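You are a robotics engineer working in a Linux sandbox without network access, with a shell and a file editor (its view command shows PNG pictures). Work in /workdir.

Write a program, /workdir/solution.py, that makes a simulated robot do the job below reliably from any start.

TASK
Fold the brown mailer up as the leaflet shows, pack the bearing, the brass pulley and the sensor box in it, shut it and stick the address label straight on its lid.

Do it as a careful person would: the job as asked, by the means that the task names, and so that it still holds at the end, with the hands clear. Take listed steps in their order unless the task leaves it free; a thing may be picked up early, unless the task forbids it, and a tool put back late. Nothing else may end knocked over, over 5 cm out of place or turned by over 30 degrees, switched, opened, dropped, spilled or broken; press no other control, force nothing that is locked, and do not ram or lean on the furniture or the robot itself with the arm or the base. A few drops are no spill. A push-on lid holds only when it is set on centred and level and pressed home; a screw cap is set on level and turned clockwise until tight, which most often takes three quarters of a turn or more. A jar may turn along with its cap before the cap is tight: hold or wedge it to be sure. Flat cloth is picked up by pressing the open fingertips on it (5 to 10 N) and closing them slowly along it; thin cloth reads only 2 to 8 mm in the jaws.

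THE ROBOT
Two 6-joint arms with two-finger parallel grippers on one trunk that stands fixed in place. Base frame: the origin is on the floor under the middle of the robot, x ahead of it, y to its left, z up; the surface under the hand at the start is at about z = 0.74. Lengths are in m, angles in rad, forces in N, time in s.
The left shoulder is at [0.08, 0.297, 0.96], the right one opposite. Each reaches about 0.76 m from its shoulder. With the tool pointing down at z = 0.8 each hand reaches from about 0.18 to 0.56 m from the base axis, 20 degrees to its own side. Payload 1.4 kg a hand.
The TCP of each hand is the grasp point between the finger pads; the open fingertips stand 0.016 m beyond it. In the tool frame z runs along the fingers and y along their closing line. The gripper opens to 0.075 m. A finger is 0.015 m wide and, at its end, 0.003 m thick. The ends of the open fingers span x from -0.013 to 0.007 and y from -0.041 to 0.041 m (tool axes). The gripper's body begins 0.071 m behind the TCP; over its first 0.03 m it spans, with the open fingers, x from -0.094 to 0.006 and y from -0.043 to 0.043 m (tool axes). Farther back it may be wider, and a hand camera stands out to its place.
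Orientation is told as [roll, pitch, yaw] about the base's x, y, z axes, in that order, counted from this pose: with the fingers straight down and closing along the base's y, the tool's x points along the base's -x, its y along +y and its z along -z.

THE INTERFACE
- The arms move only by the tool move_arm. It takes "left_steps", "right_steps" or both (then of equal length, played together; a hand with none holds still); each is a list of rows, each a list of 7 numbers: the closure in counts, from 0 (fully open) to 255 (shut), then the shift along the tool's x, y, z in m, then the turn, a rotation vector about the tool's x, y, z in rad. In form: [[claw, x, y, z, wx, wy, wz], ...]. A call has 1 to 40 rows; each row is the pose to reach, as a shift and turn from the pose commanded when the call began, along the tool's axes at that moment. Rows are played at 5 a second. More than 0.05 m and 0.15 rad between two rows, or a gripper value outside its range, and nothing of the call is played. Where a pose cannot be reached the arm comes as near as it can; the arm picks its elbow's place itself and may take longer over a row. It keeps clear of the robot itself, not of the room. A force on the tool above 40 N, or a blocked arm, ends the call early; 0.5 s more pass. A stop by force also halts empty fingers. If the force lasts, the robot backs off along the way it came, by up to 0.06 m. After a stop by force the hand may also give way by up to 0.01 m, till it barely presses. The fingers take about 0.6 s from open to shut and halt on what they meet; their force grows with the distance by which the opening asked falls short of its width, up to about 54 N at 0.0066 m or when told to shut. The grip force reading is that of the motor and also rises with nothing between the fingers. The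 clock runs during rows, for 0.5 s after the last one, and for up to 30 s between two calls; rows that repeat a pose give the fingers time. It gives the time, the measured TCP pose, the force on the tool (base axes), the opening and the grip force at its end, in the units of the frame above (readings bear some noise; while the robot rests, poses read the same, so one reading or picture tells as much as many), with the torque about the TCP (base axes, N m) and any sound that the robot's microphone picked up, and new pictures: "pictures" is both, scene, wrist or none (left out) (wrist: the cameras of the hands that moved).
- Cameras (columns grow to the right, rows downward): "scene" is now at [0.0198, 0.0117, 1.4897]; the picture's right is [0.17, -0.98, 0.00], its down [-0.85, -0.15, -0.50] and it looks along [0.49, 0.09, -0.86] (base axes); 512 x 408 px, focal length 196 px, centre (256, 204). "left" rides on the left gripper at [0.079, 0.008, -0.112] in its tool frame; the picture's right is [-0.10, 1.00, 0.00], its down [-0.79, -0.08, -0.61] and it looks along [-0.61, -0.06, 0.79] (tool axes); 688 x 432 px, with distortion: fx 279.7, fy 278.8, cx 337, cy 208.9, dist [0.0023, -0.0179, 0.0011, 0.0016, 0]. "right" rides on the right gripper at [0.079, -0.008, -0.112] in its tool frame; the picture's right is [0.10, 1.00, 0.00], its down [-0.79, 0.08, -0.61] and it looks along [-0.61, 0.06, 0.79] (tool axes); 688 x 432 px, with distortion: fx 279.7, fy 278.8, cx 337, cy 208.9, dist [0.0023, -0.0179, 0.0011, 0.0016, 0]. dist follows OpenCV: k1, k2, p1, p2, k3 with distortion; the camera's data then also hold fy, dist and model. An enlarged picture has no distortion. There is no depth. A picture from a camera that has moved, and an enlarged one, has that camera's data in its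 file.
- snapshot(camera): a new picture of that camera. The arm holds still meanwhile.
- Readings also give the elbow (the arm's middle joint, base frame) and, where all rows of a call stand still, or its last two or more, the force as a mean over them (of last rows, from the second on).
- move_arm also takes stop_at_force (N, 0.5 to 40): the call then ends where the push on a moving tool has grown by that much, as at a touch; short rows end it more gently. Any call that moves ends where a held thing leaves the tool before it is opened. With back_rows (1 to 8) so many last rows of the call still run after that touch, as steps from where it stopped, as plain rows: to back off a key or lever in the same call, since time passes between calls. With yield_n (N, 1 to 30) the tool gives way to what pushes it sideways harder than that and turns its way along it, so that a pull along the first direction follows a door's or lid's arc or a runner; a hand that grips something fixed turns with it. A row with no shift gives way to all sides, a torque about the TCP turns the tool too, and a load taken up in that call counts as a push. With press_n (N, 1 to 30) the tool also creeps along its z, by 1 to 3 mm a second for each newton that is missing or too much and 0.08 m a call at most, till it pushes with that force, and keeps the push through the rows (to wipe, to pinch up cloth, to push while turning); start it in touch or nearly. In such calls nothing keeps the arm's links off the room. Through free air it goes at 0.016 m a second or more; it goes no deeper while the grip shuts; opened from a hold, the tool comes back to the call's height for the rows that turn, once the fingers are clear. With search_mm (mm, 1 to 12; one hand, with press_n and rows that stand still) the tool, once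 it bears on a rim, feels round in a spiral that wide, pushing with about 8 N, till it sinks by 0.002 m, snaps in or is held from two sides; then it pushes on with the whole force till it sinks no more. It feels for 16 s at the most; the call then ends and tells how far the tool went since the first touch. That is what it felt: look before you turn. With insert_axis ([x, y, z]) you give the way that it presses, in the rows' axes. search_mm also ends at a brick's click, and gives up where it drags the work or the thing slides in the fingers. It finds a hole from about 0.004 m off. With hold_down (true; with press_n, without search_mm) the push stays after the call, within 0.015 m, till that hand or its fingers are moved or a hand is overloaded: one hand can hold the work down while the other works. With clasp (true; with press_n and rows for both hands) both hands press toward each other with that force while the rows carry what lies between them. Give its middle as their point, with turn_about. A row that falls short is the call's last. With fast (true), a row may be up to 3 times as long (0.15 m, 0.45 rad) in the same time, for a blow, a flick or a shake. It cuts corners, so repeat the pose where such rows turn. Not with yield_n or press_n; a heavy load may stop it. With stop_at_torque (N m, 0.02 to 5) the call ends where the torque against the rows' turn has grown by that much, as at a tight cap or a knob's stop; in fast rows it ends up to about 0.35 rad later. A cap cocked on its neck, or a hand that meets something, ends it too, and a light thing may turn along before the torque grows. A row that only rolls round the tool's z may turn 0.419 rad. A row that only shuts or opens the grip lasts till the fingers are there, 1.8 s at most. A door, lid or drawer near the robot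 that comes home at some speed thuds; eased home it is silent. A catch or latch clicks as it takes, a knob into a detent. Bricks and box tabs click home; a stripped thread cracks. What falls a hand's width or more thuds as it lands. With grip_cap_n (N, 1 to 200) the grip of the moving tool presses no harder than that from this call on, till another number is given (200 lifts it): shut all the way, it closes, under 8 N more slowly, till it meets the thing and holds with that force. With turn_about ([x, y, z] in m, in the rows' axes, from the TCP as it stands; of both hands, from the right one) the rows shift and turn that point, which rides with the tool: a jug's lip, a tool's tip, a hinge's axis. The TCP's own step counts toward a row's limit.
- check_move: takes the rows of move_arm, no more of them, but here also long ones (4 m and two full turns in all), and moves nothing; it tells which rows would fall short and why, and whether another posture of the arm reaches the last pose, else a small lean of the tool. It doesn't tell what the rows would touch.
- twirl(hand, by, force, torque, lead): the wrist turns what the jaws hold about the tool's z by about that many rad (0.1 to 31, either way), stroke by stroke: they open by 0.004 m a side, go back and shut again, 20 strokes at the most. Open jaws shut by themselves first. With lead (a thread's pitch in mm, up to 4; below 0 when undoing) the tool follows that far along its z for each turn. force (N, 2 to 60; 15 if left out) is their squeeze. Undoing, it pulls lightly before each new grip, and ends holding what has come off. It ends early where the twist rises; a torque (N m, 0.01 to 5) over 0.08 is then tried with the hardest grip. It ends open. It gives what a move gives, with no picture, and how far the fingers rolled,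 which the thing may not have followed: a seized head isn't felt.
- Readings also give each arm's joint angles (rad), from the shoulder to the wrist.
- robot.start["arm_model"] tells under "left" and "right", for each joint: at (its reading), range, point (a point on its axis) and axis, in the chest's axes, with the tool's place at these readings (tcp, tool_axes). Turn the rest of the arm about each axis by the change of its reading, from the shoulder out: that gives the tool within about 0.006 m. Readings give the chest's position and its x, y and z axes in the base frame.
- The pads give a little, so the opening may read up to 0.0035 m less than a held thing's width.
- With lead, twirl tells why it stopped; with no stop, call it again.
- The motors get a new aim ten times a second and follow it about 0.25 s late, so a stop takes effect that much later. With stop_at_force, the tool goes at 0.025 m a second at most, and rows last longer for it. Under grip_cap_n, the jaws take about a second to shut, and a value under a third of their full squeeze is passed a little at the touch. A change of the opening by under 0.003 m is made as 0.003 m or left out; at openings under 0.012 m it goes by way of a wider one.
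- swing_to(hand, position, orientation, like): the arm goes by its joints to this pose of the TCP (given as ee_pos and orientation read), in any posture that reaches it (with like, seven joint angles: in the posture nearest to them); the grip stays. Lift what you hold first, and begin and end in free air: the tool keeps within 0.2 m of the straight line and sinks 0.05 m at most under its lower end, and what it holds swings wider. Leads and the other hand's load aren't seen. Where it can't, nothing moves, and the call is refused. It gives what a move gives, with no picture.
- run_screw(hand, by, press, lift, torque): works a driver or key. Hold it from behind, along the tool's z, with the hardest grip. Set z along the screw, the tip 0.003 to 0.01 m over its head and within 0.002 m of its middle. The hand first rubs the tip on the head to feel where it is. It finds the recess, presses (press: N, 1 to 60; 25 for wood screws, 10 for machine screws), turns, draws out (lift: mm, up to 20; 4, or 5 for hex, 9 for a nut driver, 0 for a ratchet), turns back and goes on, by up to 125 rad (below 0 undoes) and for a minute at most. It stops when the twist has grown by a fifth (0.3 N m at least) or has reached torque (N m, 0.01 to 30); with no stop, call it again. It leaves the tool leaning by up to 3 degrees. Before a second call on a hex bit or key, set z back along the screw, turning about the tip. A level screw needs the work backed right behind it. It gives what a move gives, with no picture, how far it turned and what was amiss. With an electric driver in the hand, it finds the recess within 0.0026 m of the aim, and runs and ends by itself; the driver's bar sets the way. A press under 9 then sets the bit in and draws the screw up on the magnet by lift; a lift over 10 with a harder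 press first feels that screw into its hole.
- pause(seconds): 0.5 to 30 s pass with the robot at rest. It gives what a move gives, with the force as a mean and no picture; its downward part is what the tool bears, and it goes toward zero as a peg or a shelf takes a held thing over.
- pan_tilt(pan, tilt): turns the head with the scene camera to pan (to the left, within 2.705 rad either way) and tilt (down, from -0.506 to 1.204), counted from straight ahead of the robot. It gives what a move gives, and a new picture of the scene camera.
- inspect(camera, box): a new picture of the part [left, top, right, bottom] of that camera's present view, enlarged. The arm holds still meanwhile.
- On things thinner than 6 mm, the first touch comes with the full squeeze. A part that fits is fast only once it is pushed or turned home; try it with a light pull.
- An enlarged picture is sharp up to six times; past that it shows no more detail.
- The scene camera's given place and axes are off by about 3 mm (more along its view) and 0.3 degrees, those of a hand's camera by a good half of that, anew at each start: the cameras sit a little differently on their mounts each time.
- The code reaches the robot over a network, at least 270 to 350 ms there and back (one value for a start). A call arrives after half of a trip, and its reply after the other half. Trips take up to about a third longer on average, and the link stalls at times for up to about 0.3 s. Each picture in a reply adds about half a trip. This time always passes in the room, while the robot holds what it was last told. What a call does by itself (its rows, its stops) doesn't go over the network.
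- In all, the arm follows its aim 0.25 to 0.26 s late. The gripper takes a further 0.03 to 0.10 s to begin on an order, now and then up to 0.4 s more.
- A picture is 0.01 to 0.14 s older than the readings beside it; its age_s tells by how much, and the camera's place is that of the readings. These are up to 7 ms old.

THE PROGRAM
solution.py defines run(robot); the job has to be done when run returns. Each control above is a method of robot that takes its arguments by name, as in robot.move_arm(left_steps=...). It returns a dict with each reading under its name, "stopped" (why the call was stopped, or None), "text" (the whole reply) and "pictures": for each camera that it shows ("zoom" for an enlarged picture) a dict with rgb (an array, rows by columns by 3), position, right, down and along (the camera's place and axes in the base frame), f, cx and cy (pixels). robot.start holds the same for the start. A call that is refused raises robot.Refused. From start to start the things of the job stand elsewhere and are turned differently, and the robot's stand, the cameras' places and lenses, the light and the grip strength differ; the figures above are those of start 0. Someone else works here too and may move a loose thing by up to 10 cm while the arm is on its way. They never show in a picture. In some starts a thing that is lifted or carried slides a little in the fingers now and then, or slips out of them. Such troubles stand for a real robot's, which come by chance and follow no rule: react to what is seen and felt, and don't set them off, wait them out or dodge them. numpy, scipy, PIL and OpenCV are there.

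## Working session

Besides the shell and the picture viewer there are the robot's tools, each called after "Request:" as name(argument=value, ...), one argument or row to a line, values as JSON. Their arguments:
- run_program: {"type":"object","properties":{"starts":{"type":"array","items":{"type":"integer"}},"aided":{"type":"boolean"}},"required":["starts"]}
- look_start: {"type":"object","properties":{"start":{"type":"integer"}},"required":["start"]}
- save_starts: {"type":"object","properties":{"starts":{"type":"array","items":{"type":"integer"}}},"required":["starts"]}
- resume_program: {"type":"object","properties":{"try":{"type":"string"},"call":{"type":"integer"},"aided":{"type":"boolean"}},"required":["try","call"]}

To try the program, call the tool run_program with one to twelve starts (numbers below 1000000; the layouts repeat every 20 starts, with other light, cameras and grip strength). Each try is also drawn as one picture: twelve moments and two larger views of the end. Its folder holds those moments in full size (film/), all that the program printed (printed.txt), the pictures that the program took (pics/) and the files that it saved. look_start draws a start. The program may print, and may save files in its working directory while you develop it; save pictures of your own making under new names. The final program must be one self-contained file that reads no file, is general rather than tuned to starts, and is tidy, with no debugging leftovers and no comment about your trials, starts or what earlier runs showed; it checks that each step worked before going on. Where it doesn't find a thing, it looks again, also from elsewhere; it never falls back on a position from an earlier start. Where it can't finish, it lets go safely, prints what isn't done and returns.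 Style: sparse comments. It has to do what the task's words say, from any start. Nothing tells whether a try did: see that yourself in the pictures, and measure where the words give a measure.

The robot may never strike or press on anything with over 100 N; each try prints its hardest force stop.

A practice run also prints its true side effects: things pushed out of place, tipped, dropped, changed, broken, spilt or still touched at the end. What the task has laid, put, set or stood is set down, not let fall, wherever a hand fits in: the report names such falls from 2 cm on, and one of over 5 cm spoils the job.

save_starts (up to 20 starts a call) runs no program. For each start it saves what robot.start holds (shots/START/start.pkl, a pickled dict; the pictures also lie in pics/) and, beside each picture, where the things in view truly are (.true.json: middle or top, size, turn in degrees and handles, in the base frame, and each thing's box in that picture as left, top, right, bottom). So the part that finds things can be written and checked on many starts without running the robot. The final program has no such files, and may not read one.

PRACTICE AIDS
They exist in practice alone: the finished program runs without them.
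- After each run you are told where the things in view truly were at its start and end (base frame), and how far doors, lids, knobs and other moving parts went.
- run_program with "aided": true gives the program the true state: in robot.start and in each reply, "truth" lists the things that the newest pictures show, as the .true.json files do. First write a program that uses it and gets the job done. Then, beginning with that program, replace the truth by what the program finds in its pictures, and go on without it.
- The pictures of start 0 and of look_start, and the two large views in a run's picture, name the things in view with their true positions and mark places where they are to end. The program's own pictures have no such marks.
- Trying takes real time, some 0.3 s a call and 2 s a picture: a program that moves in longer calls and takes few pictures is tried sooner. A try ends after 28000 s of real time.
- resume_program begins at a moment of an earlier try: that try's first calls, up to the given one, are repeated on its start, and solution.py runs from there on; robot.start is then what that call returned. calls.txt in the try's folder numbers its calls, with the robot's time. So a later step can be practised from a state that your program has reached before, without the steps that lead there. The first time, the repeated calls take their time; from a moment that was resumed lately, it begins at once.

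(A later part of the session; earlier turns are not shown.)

```bash
cd /workdir && ls && cat mk && wc -l src/*.py && cat src/a_core.py
```

```text
__pycache__
dev
lg
mk
pics
runs
shots
solution.py
src
start0
wz
#!/bin/bash
cd /workdir; cat src/a_core.py src/b_see.py src/c_fold.py src/x_dbg.py src/$1.py > solution.py; python3 -m py_compile solution.py
python3 dev/fake.py
  233 src/a_core.py
  166 src/b_see.py
  241 src/c_fold.py
   96 src/e1.py
   86 src/e2.py
  102 src/e3.py
   88 src/e4.py
   50 src/e5.py
   26 src/e6.py
   27 src/e7.py
  142 src/x_dbg.py
 1257 total
import cv2
import numpy as np
from scipy.optimize import least_squares
from scipy.spatial.transform import Rotation

X, Y, Z = np.eye(3)
MM = 0.001
DEG = np.pi / 180
TABLE = 0.74
HANDS = ('left', 'right')
SIDE = {'left': 1, 'right': -1}
OTHER = {'left': 'right', 'right': 'left'}


class Failed(Exception):
    pass


# ---------------------------------------------------------------- geometry

DOWN = np.diag([-1.0, 1.0, -1.0])


def rot(v):
    return Rotation.from_rotvec(v).as_matrix()


def rotvec(R):
    return Rotation.from_matrix(R).as_rotvec()


def unit(v):
    return np.asarray(v, float) / np.linalg.norm(v)


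def wrap(a, period=2 * np.pi):
    return (a + period / 2) % period - period / 2


def heading(a):
    return np.array([np.cos(a), np.sin(a), 0.0])


def tool(yaw=0.0, lean=None, by=0.0):
    """Fingers down and turned by yaw, then the hand's body leant toward `lean`."""
    R = rot(Z * yaw) @ DOWN
    return R if lean is None else rot(np.cross(Z, unit(lean)) * by) @ R


# ---------------------------------------------------------------- arm model

TIP = 0.016
OPEN = 0.075
WRIST = np.array([-0.044, 0.0, -0.1663 - TIP])
UPPER, FORE, CRANK, HAND = 0.264, 0.2522, 0.2402, 0.074
LIMITS = np.array([[-2.58, 3.02], [-1.536, 2.059], [0.035, 3.054],
                   [-1.536, 1.536], [-1.536, 1.536], [-2.059, 2.059]])
STIFFNESS = np.array([70.0, 75.0, 65.0, 10.0, 10.0, 10.0])


def shoulder(h):
    return np.array([0.06, 0.3 * SIDE[h], 0.96])


def forward(h, q):
    """Fingertip place, tool axes, and each joint's point and axis."""
    f = heading(-SIDE[h] * q[0])
    n = np.array([-f[1], f[0], 0.0])

    def link(a):
        return np.sin(a) * f + np.cos(a) * Z

    pitch = q[1] + q[2] + q[3]
    s = shoulder(h) + 0.02 * f
    e = s + UPPER * link(q[1])
    w = e + FORE * link(q[1] + q[2] - CRANK)
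    p = w + HAND * link(pitch)
    z = np.cos(q[4]) * link(pitch) + np.sin(q[4]) * n
    a = link(pitch - np.pi / 2)
    x = -np.cos(q[5]) * a - np.sin(q[5]) * np.cross(z, a)
    R = np.column_stack([x, np.cross(z, x), z])
    return p - R @ WRIST, R, np.array([shoulder(h), s, e, w, p, p]), np.array([-SIDE[h] * Z, n, n, n, a, z])


def inverse(h, p, R):
    """Joint angles and their least margin to a limit (negative: out of reach)."""
    w = p + R @ WRIST - shoulder(h)
    az = np.arctan2(w[1], w[0])
    f = heading(az)
    z = R[:, 2]
    pitch = np.arctan2(z @ f, z[2]) % (2 * np.pi)
    e = np.sin(pitch) * Z - np.cos(pitch) * f
    a = w @ f - 0.02 - HAND * np.sin(pitch), w[2] - HAND * np.cos(pitch)
    d = np.hypot(*a)
    bend = np.arccos(np.clip((d * d - UPPER ** 2 - FORE ** 2) / (2 * UPPER * FORE), -1, 1))
    lift = np.arctan2(*a) - np.arctan2(FORE * np.sin(bend), UPPER + FORE * np.cos(bend))
    q = np.array([-SIDE[h] * az, lift, bend + CRANK, pitch - lift - bend - CRANK,
                  np.arcsin(np.clip(z[1] * f[0] - z[0] * f[1], -1, 1)),
                  np.arctan2(R[:, 1] @ e, -R[:, 0] @ e)])
    return q, min((q - LIMITS[:, 0]).min(), (LIMITS[:, 1] - q).min(), 8 * (UPPER + FORE - d))


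class Aim:
    """Where the point between the fingertips is to be, with the opening and the push to exert."""

    def __init__(self, p, R, gap, push=(0, 0, 0), twist=(0, 0, 0)):
        self.p, self.R, self.gap = np.array(p, float), R, gap
        self.push, self.twist = np.array(push, float), np.array(twist, float)

    def but(self, shift=0.0, **new):
        a = Aim(**{**vars(self), **new})
        a.p = a.p + shift
        return a

    def toward(self, b, t):
        def mix(u, v):
            return u + (v - u) * t
        return Aim(mix(self.p, b.p), self.R @ rot(rotvec(self.R.T @ b.R) * t), mix(self.gap, b.gap),
                   mix(self.push, b.push), mix(self.twist, b.twist))


class Arms:
    """Moves the soft arms in true coordinates, allowing for joint errors and joint springs."""

    def __init__(self, robot):
        self.robot = robot
        self.reply = robot.start
        self.offset = {h: np.zeros(6) for h in HANDS}
        self.trim = {h: np.zeros(6) for h in HANDS}
        self.sent, self.aim = {}, {}
        for h in HANDS:
            self.resync(h, self.gap(h))

    def read(self, h):
        R = Rotation.from_euler('xyz', self.reply[h + '_orientation']).as_matrix() @ DOWN
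        return np.array(self.reply[h + '_ee_pos']) + TIP * R[:, 2], R

    def joints(self, h):
        return inverse(h, *self.read(h))[0]

    def pose(self, h):
        return forward(h, self.joints(h) + self.offset[h])[:2]

    def gap(self, h):
        return self.reply[h + '_finger_gap']

    def force(self, h):
        return np.array(self.reply[h + '_ft_force'])

    def resync(self, h, gap):
        self.sent[h] = self.read(h)
        self.aim[h] = Aim(*self.pose(h), gap)
        self.trim[h] = np.zeros(6)

    def command(self, h, a):
        q = inverse(h, a.p, a.R)[0]
        _, _, points, axes = forward(h, q)
        load = np.cross(axes, a.p - points) @ a.push + axes @ a.twist
        q = q - self.offset[h] + self.trim[h] + load / STIFFNESS
        p, R = forward(h, np.clip(q, LIMITS[:, 0] + 0.01, LIMITS[:, 1] - 0.01))[:2]
        return p, R

    def swing(self, h, a):
        self.trim[h] = np.zeros(6)
        p, R = self.command(h, a)
        self.reply = self.robot.swing_to(hand=h, position=(p - TIP * R[:, 2]).tolist(),
                                         orientation=Rotation.from_matrix(R @ DOWN).as_euler('xyz').tolist())
        self.sent[h], self.aim[h] = (p, R), a.but(gap=self.aim[h].gap)

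    def count(self, h, a, b, step, turn):
        was, now = self.command(h, a), self.command(h, b)
        n = max(np.linalg.norm(b.p - a.p) / step, np.linalg.norm(now[0] - was[0]) / 0.04,
                np.linalg.norm(rotvec(was[1].T @ now[1])) / turn, np.linalg.norm(b.push - a.push) / 5)
        return max(1, int(np.ceil(n - 1e-6)))

    def plan(self, ways, step, turn):
        """Rows for each hand; ways with equally many aims keep in step."""
        legs = {h: list(zip([self.aim[h]] + way[:-1], way)) for h, way in ways.items()}
        counts = {h: [self.count(h, a, b, step, turn) for a, b in legs[h]] for h in ways}
        if len(set(map(len, ways.values()))) == 1:
            counts = dict.fromkeys(ways, np.max(list(counts.values()), 0))
        rows = {h: [] for h in ways}
        for h in ways:
            p, R = self.sent[h]
            for (a, b), n in zip(legs[h], counts[h]):
                for k in range(1, n + 1):
                    c = a.toward(b, k / n)
                    q, Q = self.command(h, c)
                    spin = rotvec(R.T @ Q)
                    far = np.linalg.norm(q - p) + TIP * np.linalg.norm(spin)
                    m = int(max(far / 0.048, np.linalg.norm(spin) / 0.145)) + 1
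                    rows[h] += [(c, p + (q - p) * j / m, R @ rot(spin * j / m)) for j in range(1, m + 1)]
                    p, R = q, Q
        return rows

    def go(self, ways, step=0.035, turn=0.135, pictures='none', **options):
        """Plays a list of aims for each hand given; tells whether all of it was reached."""
        rows = self.plan(ways, step, turn)
        n = max(map(len, rows.values()))
        for r in rows.values():
            r += r[-1:] * (n - len(r))
        for i in range(0, n, 40):
            steps = {}
            for h, r in rows.items():
                p, R = self.sent[h]
                steps[h + '_steps'] = [
                    [int(round(255 * np.clip(1 - a.gap / OPEN, 0, 1)))]
                    + (R.T @ (q - TIP * Q[:, 2] - p) + TIP * Z).tolist() + rotvec(R.T @ Q).tolist()
                    for a, q, Q in r[i:i + 40]]
            self.reply = self.robot.move_arm(pictures=pictures if i + 40 >= n else 'none', **steps, **options)
            short = [line for line in self.reply['text'].split('\n') if 'short by' in line]
            for h, r in rows.items():
                a, q, Q = r[i:i + 40][-1]
                self.aim[h], self.sent[h] = a, (q, Q)
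            for h in HANDS:
                if self.reply['stopped'] or any(line.startswith(h) for line in short):
                    self.resync(h, self.aim[h].gap)
            if short or self.reply['stopped']:
                print('!!', self.reply['stopped'], [l[:5] + l[56:220] for l in short])  #DBG
                return False
        return True

    def settle(self, *hands, within=1.2 * MM, tries=2, **options):
        """Trims away the lag that friction leaves in free air."""
        for _ in range(tries):
            off = [h for h in hands if np.linalg.norm(self.pose(h)[0] - self.aim[h].p) > within]
            if not off:
                return
            for h in off:
                a = self.aim[h]
                lag = inverse(h, a.p, a.R)[0] - self.offset[h] - self.joints(h)
                self.trim[h] = np.clip(self.trim[h] + lag, -0.025, 0.025)
            self.go({h: [self.aim[h]] for h in off}, **options)
```

```bash
cd /workdir && cat src/c_fold.py && cat src/x_dbg.py && cat src/e5.py
```

```text
# ---------------------------------------------------------------- folding

def polar(angle):
    return np.array([np.cos(angle * DEG), np.sin(angle * DEG)])


def span(a, b, step):
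    return np.linspace(a, b, int(np.ceil(abs(b - a) / step)) + 1)


class Folder:
    """Folds the mailer. Places are in mm: toward the hand's own side, toward the lid, and up."""

    def __init__(self, arms, box):
        self.arms, self.box = arms, box
        self.rise = {h: 0.0 for h in HANDS}

    def axes(self, h):
        return self.box.R * [-SIDE[h], 1, 1]

    def aim(self, h, at, pose, gap=0, push=(0, 0, 0), finger=None):
        """pose: the camera's turn from the front to the hand's own side, then the leans to that side and the front."""
        M = self.axes(h)
        yaw, out, front = np.array(pose) * DEG
        lean = M @ [np.tan(out), 1e-9 - np.tan(front), 0]
        R = tool(self.box.yaw + np.pi / 2 - SIDE[h] * yaw, lean, np.arctan(np.linalg.norm(lean)))
        lever = np.zeros(3) if finger is None else R[:, 1] * np.sign(R[:, 1] @ M @ finger) * gap * MM / 2
        corner = max(4 * R[2, 0], -6 * R[2, 0]) + 2.5 * abs(R[2, 1])
        p = self.box.centre + M @ at * MM + Z * (self.rise[h] + corner * MM)
        return Aim(p - lever, R, gap * MM, M @ push, np.cross(lever, M @ push))

    def touched(self, h, sunk=3):
        """Takes the height at which the fingertip bears as the true one."""
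        a = self.arms.aim[h]
        self.rise[h] += np.clip(self.arms.pose(h)[0][2] - a.p[2] - sunk * MM - 0.1 * MM * a.push[2], -8 * MM, 8 * MM)

    def hold(self, h, u, v, pose, force=18):
        a = self.aim(h, (u, v, 2.6), pose)
        return [a.but(Z * z * MM) for z in (70, 22, 11, 7, 3.5, 0)] + [a.but(push=-Z * f) for f in (1, 2, 4, force)]

    def land(self, h, at, pose, gap=0, finger=None):
        a = self.aim(h, (*at, 0), pose, gap, finger=finger)
        return ([a.but(Z * z * MM) for z in (70, 22, 11, 7, 3.5, 0, -3)]
                + [self.aim(h, (*at, -3), pose, gap, (0, 0, -f), finger) for f in (1, 2, 4)])

    def clear(self, h, by=0.07):
        a = self.arms.aim[h].but(push=0 * Z, twist=0 * Z)
        return [a, a.but(Z * by)]

    def pry(self, h, hinge, inward, length, pose, thrust, lift, angle):
        """Presses a pad on the edge of a flat panel and turns the panel up by friction."""
        A, d = self.arms, np.array([*inward, 0.0])
        hinge = np.array([*hinge, 0.0])

        def at(t, out=0.0, push=(0, 0), spin=(0, 0)):
            c, s = polar(t)
            radial, across = s * Z - c * d, c * Z + s * d
            f = push[0] * d - push[1] * Z - spin[0] * radial + spin[1] * across
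            return self.aim(h, hinge + (length + out) * radial, pose, 70, f, -d)

        def turning(angles):
            return [at(t, spin=(thrust * (1 - t / 300), lift * min(1, 0.15 + t / 12))) for t in angles]

        def caught():
            return (A.pose(h)[0] - at(0).p) @ self.axes(h) @ d < 0.022

        for attempt in range(5):
            if attempt:
                A.go({h: [at(12), at(12, 11)] + self.land(h, (hinge - (length + 11) * d)[:2], pose, 70, -d)[2:]})
            self.touched(h)
            way = [at(0, s, (f, 5)) for s, f in ((10, 1), (10, 2), (8, 3), (4, 3.5), (0, 3.5), (0, 4.5))]
            way += [at(0, 0, (f, 5)) for f in span(5.5, max(5.5, thrust), 2)]
            way += [at(0, 0, (thrust, down)) for down in (3, 1, 0)]
            A.go({h: way + turning((1, 3, 5, 8))})
            self.note('edge', h, OTHER[h])
            if caught():
                break
        A.go({h: turning(span(13, angle, 7))})
        self.note('pried', h, OTHER[h], look=hinge[:2])
        A.go({h: [at(angle - 8, spin=(thrust / 3, lift / 3)), at(angle - 15, 2), at(angle - 15, 14)]})

    def slanted(self, h, at, up, edge, push=(0, 0, 0)):
        """The aim for shut jaws that slant along `up` and lie flat on a panel which hinges along `edge`."""
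        M, up = self.axes(h), unit(up)
        x = M @ unit((up @ edge) * up - edge)
        R = np.column_stack([x, np.cross(x, M @ up), -M @ up])
        return Aim(self.box.centre + M @ at * MM + Z * self.rise[h], R, 0, M @ push)

    def pinch(self, h, grip, wide, force):
        """Comes from the side to a panel that has been turned up a little, and shuts the jaws on it."""
        side, under = self.axes(h) @ X, grip.R[:, 1] * SIDE[h]
        way = [grip.but(side * u * MM + Z * z * MM - under * 0.008, gap=wide * MM + 0.016)
               for u, z in ((36, 30), (36, 8), (34, 0), (22, 0), (10, 0))]
        self.arms.go({h: way + [grip.but(gap=wide * MM)] + [grip] * 5}, grip_cap_n=force)

    def on_ear(self, h, wall, push=0.0):
        """The aim for jaws that hold a front ear, with the front wall at this angle."""
        c, s = polar(wall)
        t, n = np.array([0, -c, s]), np.array([0, s, c])
        up = unit([0.64 - 0.12 * s, 0.2, 0.75])
        w = unit(up - (up @ t) * t)
        return self.slanted(h, (85, -51.5, 1.3) + 36 * t + 17 * w, up, -t, push * (n - 0.5 * X))

    def front_wall(self, h):
        """Turns up an ear and lifts the front wall by it."""
        A, o = self.arms, OTHER[h]
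        pose = (-5, 7, 4)
        A.go({h: [self.aside(h)] + self.land(h, (144, -72), pose, 70, X), o: self.hold(o, 42, -28, (50, 30, 0), 21)})
        self.pry(h, (85, -72), (-1, 0), 48.3, pose, 6, 3, 48)
        self.pinch(h, self.on_ear(h, 0), 24, 9)
        self.note('ear pinched', h, o, look=(85, -70))
        way = [self.on_ear(h, t, min(4, t / 3)) for t in span(6, 48, 7)]
        A.go({h: way + way[-1:]})
        self.note('lifted', h, o, look=(85, -70))
        free = self.on_ear(h, 20).but(gap=0.024)
        A.go({h: [self.on_ear(h, 34, 1), self.on_ear(h, 20), free, free, free.but(-free.R[:, 2] * 0.04)]}, grip_cap_n=200)

    def front_over(self, h):
        A, o = self.arms, OTHER[h]
        pose = (92, 33, 8)

        def behind(t, force=0.0):
            radial, across = polar(180 - t), polar(90 - t)
            axis = radial if t > 82 else polar(98)
            v, z = (-51.5, 1.3) + 54 * radial - 12 * axis - 1.3 * polar(min(0, 90 - t))
            f = force * polar(min(12, 106 - t))
            return self.aim(h, (52, v, max(z, 4)), pose, np.interp(t, (30, 90), (70, 30)), (0, *f), -Y)

        def angle():
            p, R = A.pose(h)
            _, v, z = self.axes(h).T @ (p - self.box.centre - Z * self.rise[h]) / MM
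            return np.arctan2(z - 3, -51.5 - v + A.gap(h) / MM / 2) / DEG

        start = self.aim(h, (52, -116, 4), pose, 70, finger=-Y)
        A.go({h: [self.aim(h, (110, -85, 80), (45, 28, 4), 70), start.but(Z * 0.055), start.but(Z * 0.012), start],
              o: self.clear(o, 0.02) + self.hold(o, 3, 30, (28, 37, -8), 20)[1:]})
        way = [behind(15, 1), behind(20, 3)] + [behind(t, np.interp(t, (45, 90), (4.5, 6.5))) for t in span(26, 150, 10)]
        A.go({h: way + way[-1:]})
        for force in (9, 12, 15):
            self.note('front %d' % angle(), h, o, look=(0, -51))
            if angle() > 146:
                break
            A.go({h: [behind(150, force)] * 2})
        way = [behind(t) for t in span(130, 80, 17)]
        A.go({h: way + [way[-1].but(Z * 0.05)]})
        self.note('released', h, o, look=(0, -51))

    def on_wing(self, h, wall, push=0.0):
        """The aim for jaws that hold a wing, with the back wall and the lid at this angle."""
        t = np.array([0, *polar(wall * 1.04)])
        up = unit([0.66, -0.28, 0.7])
        p = np.array([77, *((51.5, 1.3) + 53 * polar(wall))]) + 58 * t + 30 * unit(up - (up @ t) * t) - 8 * up
        return self.slanted(h, p, up, t, push * np.array([0, *polar(90 + wall)]))

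    def back_wall(self, h):
        """Turns up a wing of the lid, and by it bends the back wall over."""
        A, o = self.arms, OTHER[h]
        pose = (-10, 6, 18)
        A.go({h: self.land(h, (133, 166), pose, 70, X), o: self.clear(o, 0.04) + self.hold(o, 55, 150, (35, 24, 24))})
        self.pry(h, (77, 166), (-1, 0), 45, pose, 6.5, 3.5, 55)
        self.pinch(h, self.on_wing(h, 0), 28, 14)
        self.note('wing pinched', h, o, look=(77, 160))
        A.go({o: self.clear(o, 0.05) + self.hold(o, 40, 0, (75, 21, 7), 21)})
        way = [self.on_wing(h, t, min(3.5, t / 6)) for t in span(6, 74, 10)]
        A.go({h: way})
        self.note('wall 80', h, o, look=(0, 51))
        A.go({h: [self.on_wing(h, t) for t in (62, 50, 38)]})
        A.go({o: self.clear(o, 0.06) + self.hold(o, 132, -5, (-15, 32, 6), 22)})
        self.note('moved', h, o, look=(0, 51))
        way = [self.on_wing(h, t, t / 30).but(-Z * 0.004 * (t < 110)) for t in span(50, 138, 10)]
        A.go({h: way + way[-1:]})
        self.note('wall 138', h, o, look=(0, 51))
        way = [self.on_wing(h, t) for t in span(126, 82, 12)]
        free = way[-1].but(gap=0.03)
        A.go({h: way + [free, free, free.but(-free.R[:, 2] * 0.05)]}, grip_cap_n=200)
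        self.note('released', h, o, look=(0, 51))

    def steady(self, h):
        """The way to press the base down from the hand's own side."""
        return self.hold(h, 35, -8, (5, 28, 28))

    def aside(self, h):
        return self.aim(h, (165, -20, 110), (30, 15, 8))

    def ear(self, h, end):
        """Sweeps an ear of the back (end 1) or front (end -1) wall round till it nearly meets its wall."""
        A = self.arms

        def at(t, r=35, push=0.0, z=12):
            u, v = (85, 54) + r * polar(-t) + 5 * polar(90 - t)
            f = push * polar(-90 - t)
            k = np.clip((t - 20) / 100, 0, 1)
            pose = (90 * k, 44 - 6 * k, 15) if end > 0 else (90, 30 + 8 * k, 0)
            return self.aim(h, (u, v * end, z), pose, 0, (f[0], f[1] * end, 0))

        start = at(-35, 40)
        side = self.axes(h) @ X
        A.go({h: [start.but(side * 0.045 + Z * 0.07), start.but(side * 0.04), start]})
        self.note('ear start', h)
        way = [at(t, 35, max(0, t) / 60) for t in span(-10, 155, 15)]
        A.go({h: way + way[-1:]})
        self.note('ear over', h, look=(85, 0))
        way = [at(t) for t in span(135, 65, 24)]
        A.go({h: way + [way[-1].but(side * 0.03 + Z * 0.06)]})
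        self.note('ear free', h, look=(85, 0))

    def side_wall(self, h):
        """Curls a side up and over the ears, then squeezes it till its tab is in the slot."""
        A, v = self.arms, -22
        A.go({h: self.land(h, (214, v), (0, 4, 18))})
        self.touched(h)
        self.note('landed', h)

        def point(outer, top, r):
            inner = outer + 2 * top
            return (88.3, 1.3) + 53.2 * polar(outer) + 6.5 * polar(outer + top) + r * polar(inner) + 1.3 * polar(inner - 90)

        def curl(outer, top, r, push, gap=0, out=4):
            u, z = point(outer, top, r)
            return self.aim(h, (u + 2.5 * (top < 44), v, z - (outer > 0)), (0, out, 18), gap, (push[0], 0, push[1]), -X)

        way = self.pry(h, (203, v), (-1, 0), (0, 4, 18), force=3)
        way += [curl(t, t * 0.64, 52.5, (-3, 0)) for t in (0, 1, 2, 5, 9, 14, 20, 26)]
        A.go({h: way})
        self.note('side lifted', h, look=(120, 0))
        way = [curl(*k, (-2, 0), g, 8) for *k, g in ((35, 21, 47, 15), (47, 23, 42, 30), (60, 26, 39, 45), (75, 30, 37, 60),
                                                     (86, 34, 36, 70), (93, 38, 36, 70))]
        way += [curl(93, 43, 36, (-1.5, -1.5), 70, 8)]
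        A.go({h: way})
        self.note('side over', h, look=(120, 0))
        way = [curl(91, top, 38, (0, -1.5), g, out) for top, g, out in
               ((50, 66, 7), (56, 56, 6), (62, 44, 5), (68, 36, 4), (74, 29, 2), (80, 22, 0))]
        A.go({h: way})
        self.note('side down', h, look=(85, 0))
        last = self.aim(h, (85, v, 12), (0, 0, 18))
        A.go({h: [last.but(gap=0.014)] + [last] * 6}, grip_cap_n=30)
        self.note('squeezed', h, look=(85, 0))
        A.go({h: [last.but(gap=0.03)] * 3 + [last.but(Z * 0.08, gap=0.03)]})
        self.note('side free', h, look=(85, 0))


import sys, time, pickle
sys.stdout = open('log.txt', 'w', buffering=1)
np.set_printoptions(linewidth=200, suppress=True)
T0 = time.time()
TRUTH = {}


def show(A, h, tag=''):
    p, R = A.pose(h); a = A.aim[h]
    print('[%.0f/%.0f]' % (A.reply['time_s'], time.time() - T0), tag, h[0], np.round(p * 1000), 'err', np.round((p - a.p) * 1000, 1),
          'rot', np.round(rotvec(R @ a.R.T) / DEG, 1), 'F', np.round(A.force(h)), 'gap %.1f' % (A.gap(h) * 1000))


def angles(r):
    ab = lambda n: ''.join(w[0] for w in n.replace('brown mailer ', '').split()) if n != 'brown mailer lid' else 'lid'
    o = ' '.join('%s=%s' % (ab(t['name']), round(t['now'], 1) if 0.25 < abs(t['now']) < 5 else round(t['now'])) for t in r.get('truth', []) if 'now' in t)
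    for t in r.get('truth', []):
        if t['name'] == 'brown mailer': o += ' | %s yaw %s tilt %s' % (t['centre'], t['yaw'], t['tilt'])
    if 'click' in r['text']: o += ' CLICK'
    return o


def truepose(r):
    m = [t for t in r['truth'] if t['name'] == 'brown mailer'][0]
    a0 = m['yaw'] * DEG
    d = [wrap(np.arctan2(t['axis'][1], t['axis'][0]) - a0, np.pi / 2) for t in r['truth'] if 'axis' in t and abs(t['axis'][2]) < 0.05]
    d = [x for x in d if abs(x) < 0.03]
    return np.array(m['centre'][:2] + [0.74]), a0 + (np.mean(d) if d else 0)


def peek(A, P, half=50, tag=''):
    if 'sp' not in TRUTH: TRUTH['sp'] = A.robot.snapshot(camera='scene')['pictures']['scene']
    p = TRUTH['sp']; d = P - np.array(p['position']); z = d @ p['along']
    c = np.array([p['cx'] + p['f'] * (d @ p['right']) / z, p['cy'] + p['f'] * (d @ p['down']) / z])
    b = half * 408 / 512
    r = A.robot.inspect(camera='scene', box=[int(c[0] - half), int(c[1] - b), int(c[0] + half), int(c[1] + b)])
    print('   ', tag, angles(r))
    return r


PARK = {h: Aim([0.25, 0.5 * SIDE[h], 0.99], DOWN, OPEN) for h in HANDS}


def calibrate(A, box):
    cal = {h: Calibration(h) for h in HANDS}
    mid = box.at(0, 50)
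    x = np.clip(mid[0], 0.33, 0.40); y = np.clip(mid[1], -0.08, 0.08)
    poses = [((0, .10, .10), -20), ((0, .13, .07), -70), ((-.03, .11, .12), -45)]
    for k, (d, yaw) in enumerate(poses):
        A.go({h: [Aim(np.array([x + d[0], y + d[1] * SIDE[h], TABLE + d[2]]), tool(yaw * DEG * SIDE[h], Y * SIDE[h], 0.15 if k != 1 else 0), OPEN)] for h in HANDS}, step=0.045, pictures='wrist')
        for h in HANDS:
            ok = cal[h].add(A, View(A.reply['pictures'][h]), box)
    for h in HANDS:
        print(h, len(cal[h].shots), np.round(cal[h].x[:6] / DEG, 2), np.round(cal[h].x[6:9] * 1000, 1))
        A.aim[h] = Aim(*A.pose(h), OPEN)
    return cal


class Counted:
    def __init__(self, robot):
        self.r, self.n, self.last = robot, 0, robot.start
        self.start, self.Refused = robot.start, robot.Refused

    def __getattr__(self, name):
        def call(**k):
            self.n += 1
            self.last = getattr(self.r, name)(**k)
            return self.last
        return call


def note(F, tag, *hands, look=None):
    A = F.arms; o = '%3d [%.0f] %s:' % (A.robot.n, A.reply['time_s'], tag)
    for h in hands:
        p, R = A.pose(h); a = A.aim[h]; M = F.axes(h)
        o += ' %s %s err %s gap %.0f' % (h[0], np.round(M.T @ (p - F.box.centre) * 1000).astype(int), np.round(M.T @ (p - a.p) * 1000).astype(int), A.gap(h) * 1000)
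        if tag == 'landed': o += ' rise %.1f' % (F.rise[h] * 1000)
    if 'click' in A.reply['text']: o += ' CLICK'
    print(o)
    if look is not None:
        r = peek(A, F.box.centre + F.axes(hands[0]) @ [look[0] * 0.5, look[1] * 0.5, 30] * MM, 55)


class Pk(pickle.Pickler):
    def persistent_id(self, o):
        return o.__name__ if isinstance(o, type) and o.__module__ == Pk.__module__ else None

    def reducer_override(self, o):
        if type(o).__module__ == Pk.__module__ and not isinstance(o, type):
            return type(o).__new__, (type(o),), vars(o)
        return NotImplemented


class Upk(pickle.Unpickler):
    def persistent_load(self, name):
        return globals()[name]


def staged(robot, make, stages):
    try:
        staged_(robot, make, stages)
    except Exception:
        import traceback; print(traceback.format_exc()[-900:])
    try:
        A = TRUTH['F'].arms
        if TRUTH.get('park', True):
            A.go({h: [A.aim[h].but(push=0 * Z, twist=0 * Z), A.aim[h].but(Z * 0.08, push=0 * Z, twist=0 * Z), Aim([0.3, 0.56 * SIDE[h], 1.02], tool(0, -X - Y * SIDE[h], 0.9), 0.03)] for h in HANDS}, step=0.048, turn=0.145)
    except Exception as e:
        print(e)
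    robot.pan_tilt(pan=2.5, tilt=-0.5)


def staged_(robot, make, stages):
    import glob, os
    robot = Counted(robot); key = lambda r: (r['time_s'], tuple(r['left_ee_pos']), tuple(r['right_ee_pos']))
    k0 = 0
    if robot.start['time_s'] > 0:
        flat = lambda k: np.r_[k[0] / 200, k[1], k[2]]
        files = [f for f in sorted(glob.glob('/workdir/runs/*_%s/state_*.pkl' % os.getcwd().split('_')[-1]), reverse=True)
                 if abs(float(f[:-4].split('_')[-1]) - robot.start['time_s']) < 3] or sorted(glob.glob('/workdir/runs/*/state_*.pkl'), reverse=True)[:40]
        d, st = min(((np.linalg.norm(flat(s[0]) - flat(key(robot.start))), s) for s in (Upk(open(f, 'rb')).load() for f in files)), key=lambda x: x[0])
        print('resumed', st[1], 'mismatch %.4f' % d, robot.start['time_s'], st[0][0])
        _, done, robot.n, sa, sf = st
        F = make(robot, False); F.arms.__dict__.update(sa); F.__dict__.update(sf)
        k0 = [n for n, _ in stages].index(done) + 1
    else:
        F = make(robot, True)
    TRUTH['F'] = F
    for name, fn in stages[k0:]:
        fn(F)
        if robot.last is not F.arms.reply: F.arms.reply = robot.pause(seconds=0.5)
        print('== after', name, 'call', robot.n, 'real %d' % (time.time() - T0))
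        plain = lambda o, skip: {k: v for k, v in vars(o).items() if k not in skip}
        save = (key(F.arms.reply), name, robot.n, plain(F.arms, ('robot', 'reply')), plain(F, ('arms', 'robot')))
        with open('state_%s_%.1f.pkl' % (name, F.arms.reply["time_s"]), 'wb') as f: Pk(f).dump(save)


def tipzoom(A, h):
    c = (340, 175)
    A.robot.inspect(camera=h, box=[c[0] - 110, c[1] - 70, c[0] + 110, c[1] + 68])


Folder.note = note


def make(robot, fresh):
    A = Arms(robot)
    return Folder(A, Box(*truepose(robot.start)) if fresh else None)


def cal(F):
    F.arms.robot.pan_tilt(pan=0, tilt=1.1)
    F.cal = calibrate(F.arms, F.box)
    F.w = 'left' if F.box.at(0, 150)[1] > 0 else 'right'
    F.o = OTHER[F.w]


def relook(F):
    r = peek(F.arms, F.box.at(0, 30), 70, 'relook')
    if any(t['name'] == 'brown mailer' for t in r['truth']): F.box = Box(*truepose(r))


def back(F):
    F.arms.go({F.w: [F.aside(F.w)]}); relook(F); F.back_wall(F.w)


def ears1(F):
    F.arms.go({F.w: [F.aside(F.w)], F.o: F.clear(F.o, 0.01) + F.steady(F.o)[1:]})
    F.ear(F.w, 1); F.ear(F.w, -1)


def swap(F, h):
    A, o = F.arms, OTHER[h]
    A.go({h: F.clear(h) + [F.aside(h)], o: [F.aside(o)]}); relook(F); A.go({o: F.steady(o)})


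def ears2(F):
    swap(F, F.o); F.ear(F.o, 1); F.ear(F.o, -1)


def side2(F):
    swap(F, F.w); F.side_wall(F.w)


def end(F):
    F.arms.go({h: F.clear(h) + [F.aside(h), PARK[h]] for h in HANDS}); relook(F)


def run(robot):
    staged(robot, make, [('cal', cal), ('lift', lambda F: F.front_wall(F.w)), ('front', lambda F: (relook(F), F.front_over(F.w)))])
```

```bash
cd /workdir && cat src/b_see.py
```

```text
# ---------------------------------------------------------------- cameras

class View:
    """A picture and the camera that took it."""

    def __init__(self, picture):
        self.rgb = np.asarray(picture['rgb'])
        self.at = np.array(picture['position'], float)
        self.R = Rotation.from_matrix(np.column_stack([picture[k] for k in ('right', 'down', 'along')])).as_matrix()
        self.f = np.array([picture['f'], picture.get('fy') or picture['f']])
        self.c = np.array([picture['cx'], picture['cy']]) - 0.5
        self.dist = picture.get('dist')
        self.size = np.array(self.rgb.shape[1::-1])
        im = cv2.GaussianBlur(self.rgb.astype(np.float32), (0, 0), 0.7)
        self.brown = np.clip(8 * (im[..., 0] - im[..., 2]) / (im[..., 0] + im[..., 2] + 40), -1, 1)

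    def pixel(self, P, at=None, R=None):
        v = (P - (self.at if at is None else at)) @ (self.R if R is None else R)
        z = np.maximum(v[..., 2], 1e-3)
        x, y = v[..., 0] / z, v[..., 1] / z
        if self.dist is not None:
            k1, k2, p1, p2, k3 = self.dist
            r = np.minimum(x * x + y * y, 2.6)
            g = 1 + r * (k1 + r * (k2 + r * k3))
            x, y = x * g + 2 * p1 * x * y + p2 * (r + 2 * x * x), y * g + p1 * (r + 2 * y * y) + 2 * p2 * x * y
        return np.stack([x, y], -1) * self.f + self.c

    def inside(self, q, margin=0):
        return ((q > margin) & (q < self.size - 1 - margin)).all(-1)


def sample(image, q):
    m = np.clip(q, -1e4, 1e4).astype(np.float32).reshape(len(q), -1, 2)
    return cv2.remap(image, m, None, cv2.INTER_LINEAR).reshape(q.shape[:-1] + image.shape[2:])


def edge_pixels(view, P, T, N, at=None, R=None):
    """Edge points in the picture, with the picture's outward normal at each."""
    q = view.pixel(P, at, R)
    t = view.pixel(P + T * MM, at, R) - q
    n = np.stack([t[:, 1], -t[:, 0]], 1) / (np.linalg.norm(t, axis=1)[:, None] + 1e-9)
    return q, n * np.sign((n * (view.pixel(P + N * MM, at, R) - q)).sum(1))[:, None]


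def seek_edges(view, q, n, reach):
    """Where card gives way to background along each normal."""
    d = np.arange(-reach - 2, reach + 2.01, 0.5)
    s = sample(view.brown, q[:, None] + n[:, None] * d[None, :, None])
    sharp = np.maximum(s[:, 2:-6] - s[:, 6:-2], 0)
    k = (s[:, :-8] - s[:, 8:] + sharp).argmax(1)
    i, d = np.arange(len(k)), d[4:-4]
    found = (s[i, k] > 0.15) & (s[i, k + 8] < -0.15) & view.inside(q, reach + 3)
    w = sharp ** 2 * (abs(d[None] - d[k][:, None]) <= 2)
    return q + n * ((w * d).sum(1) / (w.sum(1) + 1e-9))[:, None], found


def robust_step(f, x, prior, scale):
    r = f(x)
    J = np.stack([(f(x + e * 1e-5) - r) / 1e-5 for e in np.eye(len(x))], 1)
    w = 1 / (1 + (r / scale) ** 2)
    H = J.T @ (J * w[:, None]) + np.diag(prior)
    return x - np.linalg.solve(H, J.T @ (w * r)), r, H


# ---------------------------------------------------------------- the blank

CARD = 2.6 * MM
HALF_OUTLINE = [(0, -95), (7.5, -98.5), (11.5, -105.7), (86, -105.7), (86, -103.6), (107.5, -102.3), (133.3, -87.5),
                (133.3, -59.5), (129.5, -55.2), (130, -53.7), (143, -53.7), (143, -49.5), (200.5, -46.2),
                (200.5, -11), (200.5, 11), (200.5, 46.2), (143, 49.3), (143, 53.5), (130, 53.5), (129.5, 55.2),
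                (133.3, 59.5), (133.3, 87.5), (107.5, 102), (86, 103.3), (80.5, 107.5), (92.8, 112.9),
                (100.8, 119.5), (110.5, 131.5), (122, 150.9), (122, 183), (79, 199), (78.3, 205.3), (73, 206.5),
                (73, 231), (71.2, 239.5), (65.7, 247.4), (58, 251.7), (50, 253.2), (0, 253.2)]
OUTLINE = np.array(HALF_OUTLINE + [(-u, v) for u, v in HALF_OUTLINE[-2:0:-1]]) * MM


class Box:
    """The mailer's place: u runs to its right, v toward its lid, from the middle of its base."""

    def __init__(self, centre, yaw):
        self.centre, self.yaw = np.array([centre[0], centre[1], TABLE]), yaw
        self.R = rot(Z * yaw)
        self.u, self.v = self.R[:, 0], self.R[:, 1]

    def at(self, u, v, z=0.0):
        return self.centre + self.R @ np.array([u, v, z]) * MM


def flat_edges(box, step=0.006):
    P, T = [], []
    for a, b in zip(OUTLINE, np.roll(OUTLINE, -1, 0)):
        length = np.linalg.norm(b - a)
        if length > 0.009 and not (abs(a[0]) > 0.2 and max(abs(a[1]), abs(b[1])) < 0.012):
            n = max(1, int(length / step))
            t = (b - a) / length
            P += [[*(a + t * (0.003 + (length - 0.006) * (k + 0.5) / n)), 0.0024] for k in range(n)]
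            T += [[*t, 0]] * n
    T = np.array(T) @ box.R.T
    return box.centre + np.array(P) @ box.R.T, T, np.cross(T, Z)


def place_camera(view, box, span=7):
    """The camera's true place, from the outline of the flat blank."""
    P, T, N = flat_edges(box)

    def match(R):
        q, n = edge_pixels(view, P, T, N, R=R)
        return (sample(view.brown, q - 5 * n) - sample(view.brown, q + 5 * n)).sum()

    turns = np.arange(-span, span + 0.1)
    R = max((view.R @ rot(np.array([a, b, c]) * DEG) for a in turns for b in turns for c in (-3, 0, 3)), key=match)
    x = np.zeros(6)
    for reach in (12, 10, 8, 6, 4, 3, 3):
        q, n = edge_pixels(view, P, T, N, view.at + x[:3], rot(x[3:]) @ R)
        seen, ok = seek_edges(view, q, n, reach)
        if ok.sum() < 25:
            return None

        def miss(x):
            return ((view.pixel(P[ok], view.at + x[:3], rot(x[3:]) @ R) - seen[ok]) * n[ok]).sum(1)

        for _ in range(3):
            x, r, H = robust_step(miss, x, [1e3] * 3 + [10] * 3, reach / 5)
    if np.median(abs(r)) > 0.45:
        return None
    return view.at + x[:3], rot(x[3:]) @ R, np.linalg.inv(H)


class Calibration:
    """Fits one arm's joint errors and its camera's seat to the places found for that camera."""

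    def __init__(self, h):
        self.h, self.shots, self.x = h, [], np.zeros(12)

    def camera(self, q, place, axes, x):
        p, R = forward(self.h, q + x[:6])[:2]
        return p + R @ (place + x[6:9]), R @ rot(x[9:]) @ axes

    def mount(self, arms, view):
        p, R = arms.read(self.h)
        return arms.joints(self.h), R.T @ (view.at - p), R.T @ view.R

    def correct(self, arms, view):
        view.at, view.R = self.camera(*self.mount(arms, view), self.x)
        return view

    def add(self, arms, view, box):
        mount = self.mount(arms, view)
        fit = place_camera(self.correct(arms, view), box, 3 if self.shots else 7)
        if fit is None:
            return False
        spread = fit[2] * 0.1 + np.diag([0.001 ** 2] * 3 + [0.0035 ** 2] * 3)
        self.shots.append((mount, fit[0], fit[1], np.linalg.cholesky(np.linalg.inv(spread)).T))

        def miss(x):
            out = [x / ([0.05] * 6 + [0.0015] * 3 + [0.003] * 3)]
            for m, at, R, weight in self.shots:
                p, Q = self.camera(*m, x)
                out.append(weight @ np.r_[p - at, rotvec(Q @ R.T)])
            return np.concatenate(out)

        self.x = least_squares(miss, self.x, loss='soft_l1', f_scale=2.0).x
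        arms.offset[self.h] = self.x[:6].copy()
        return True
```

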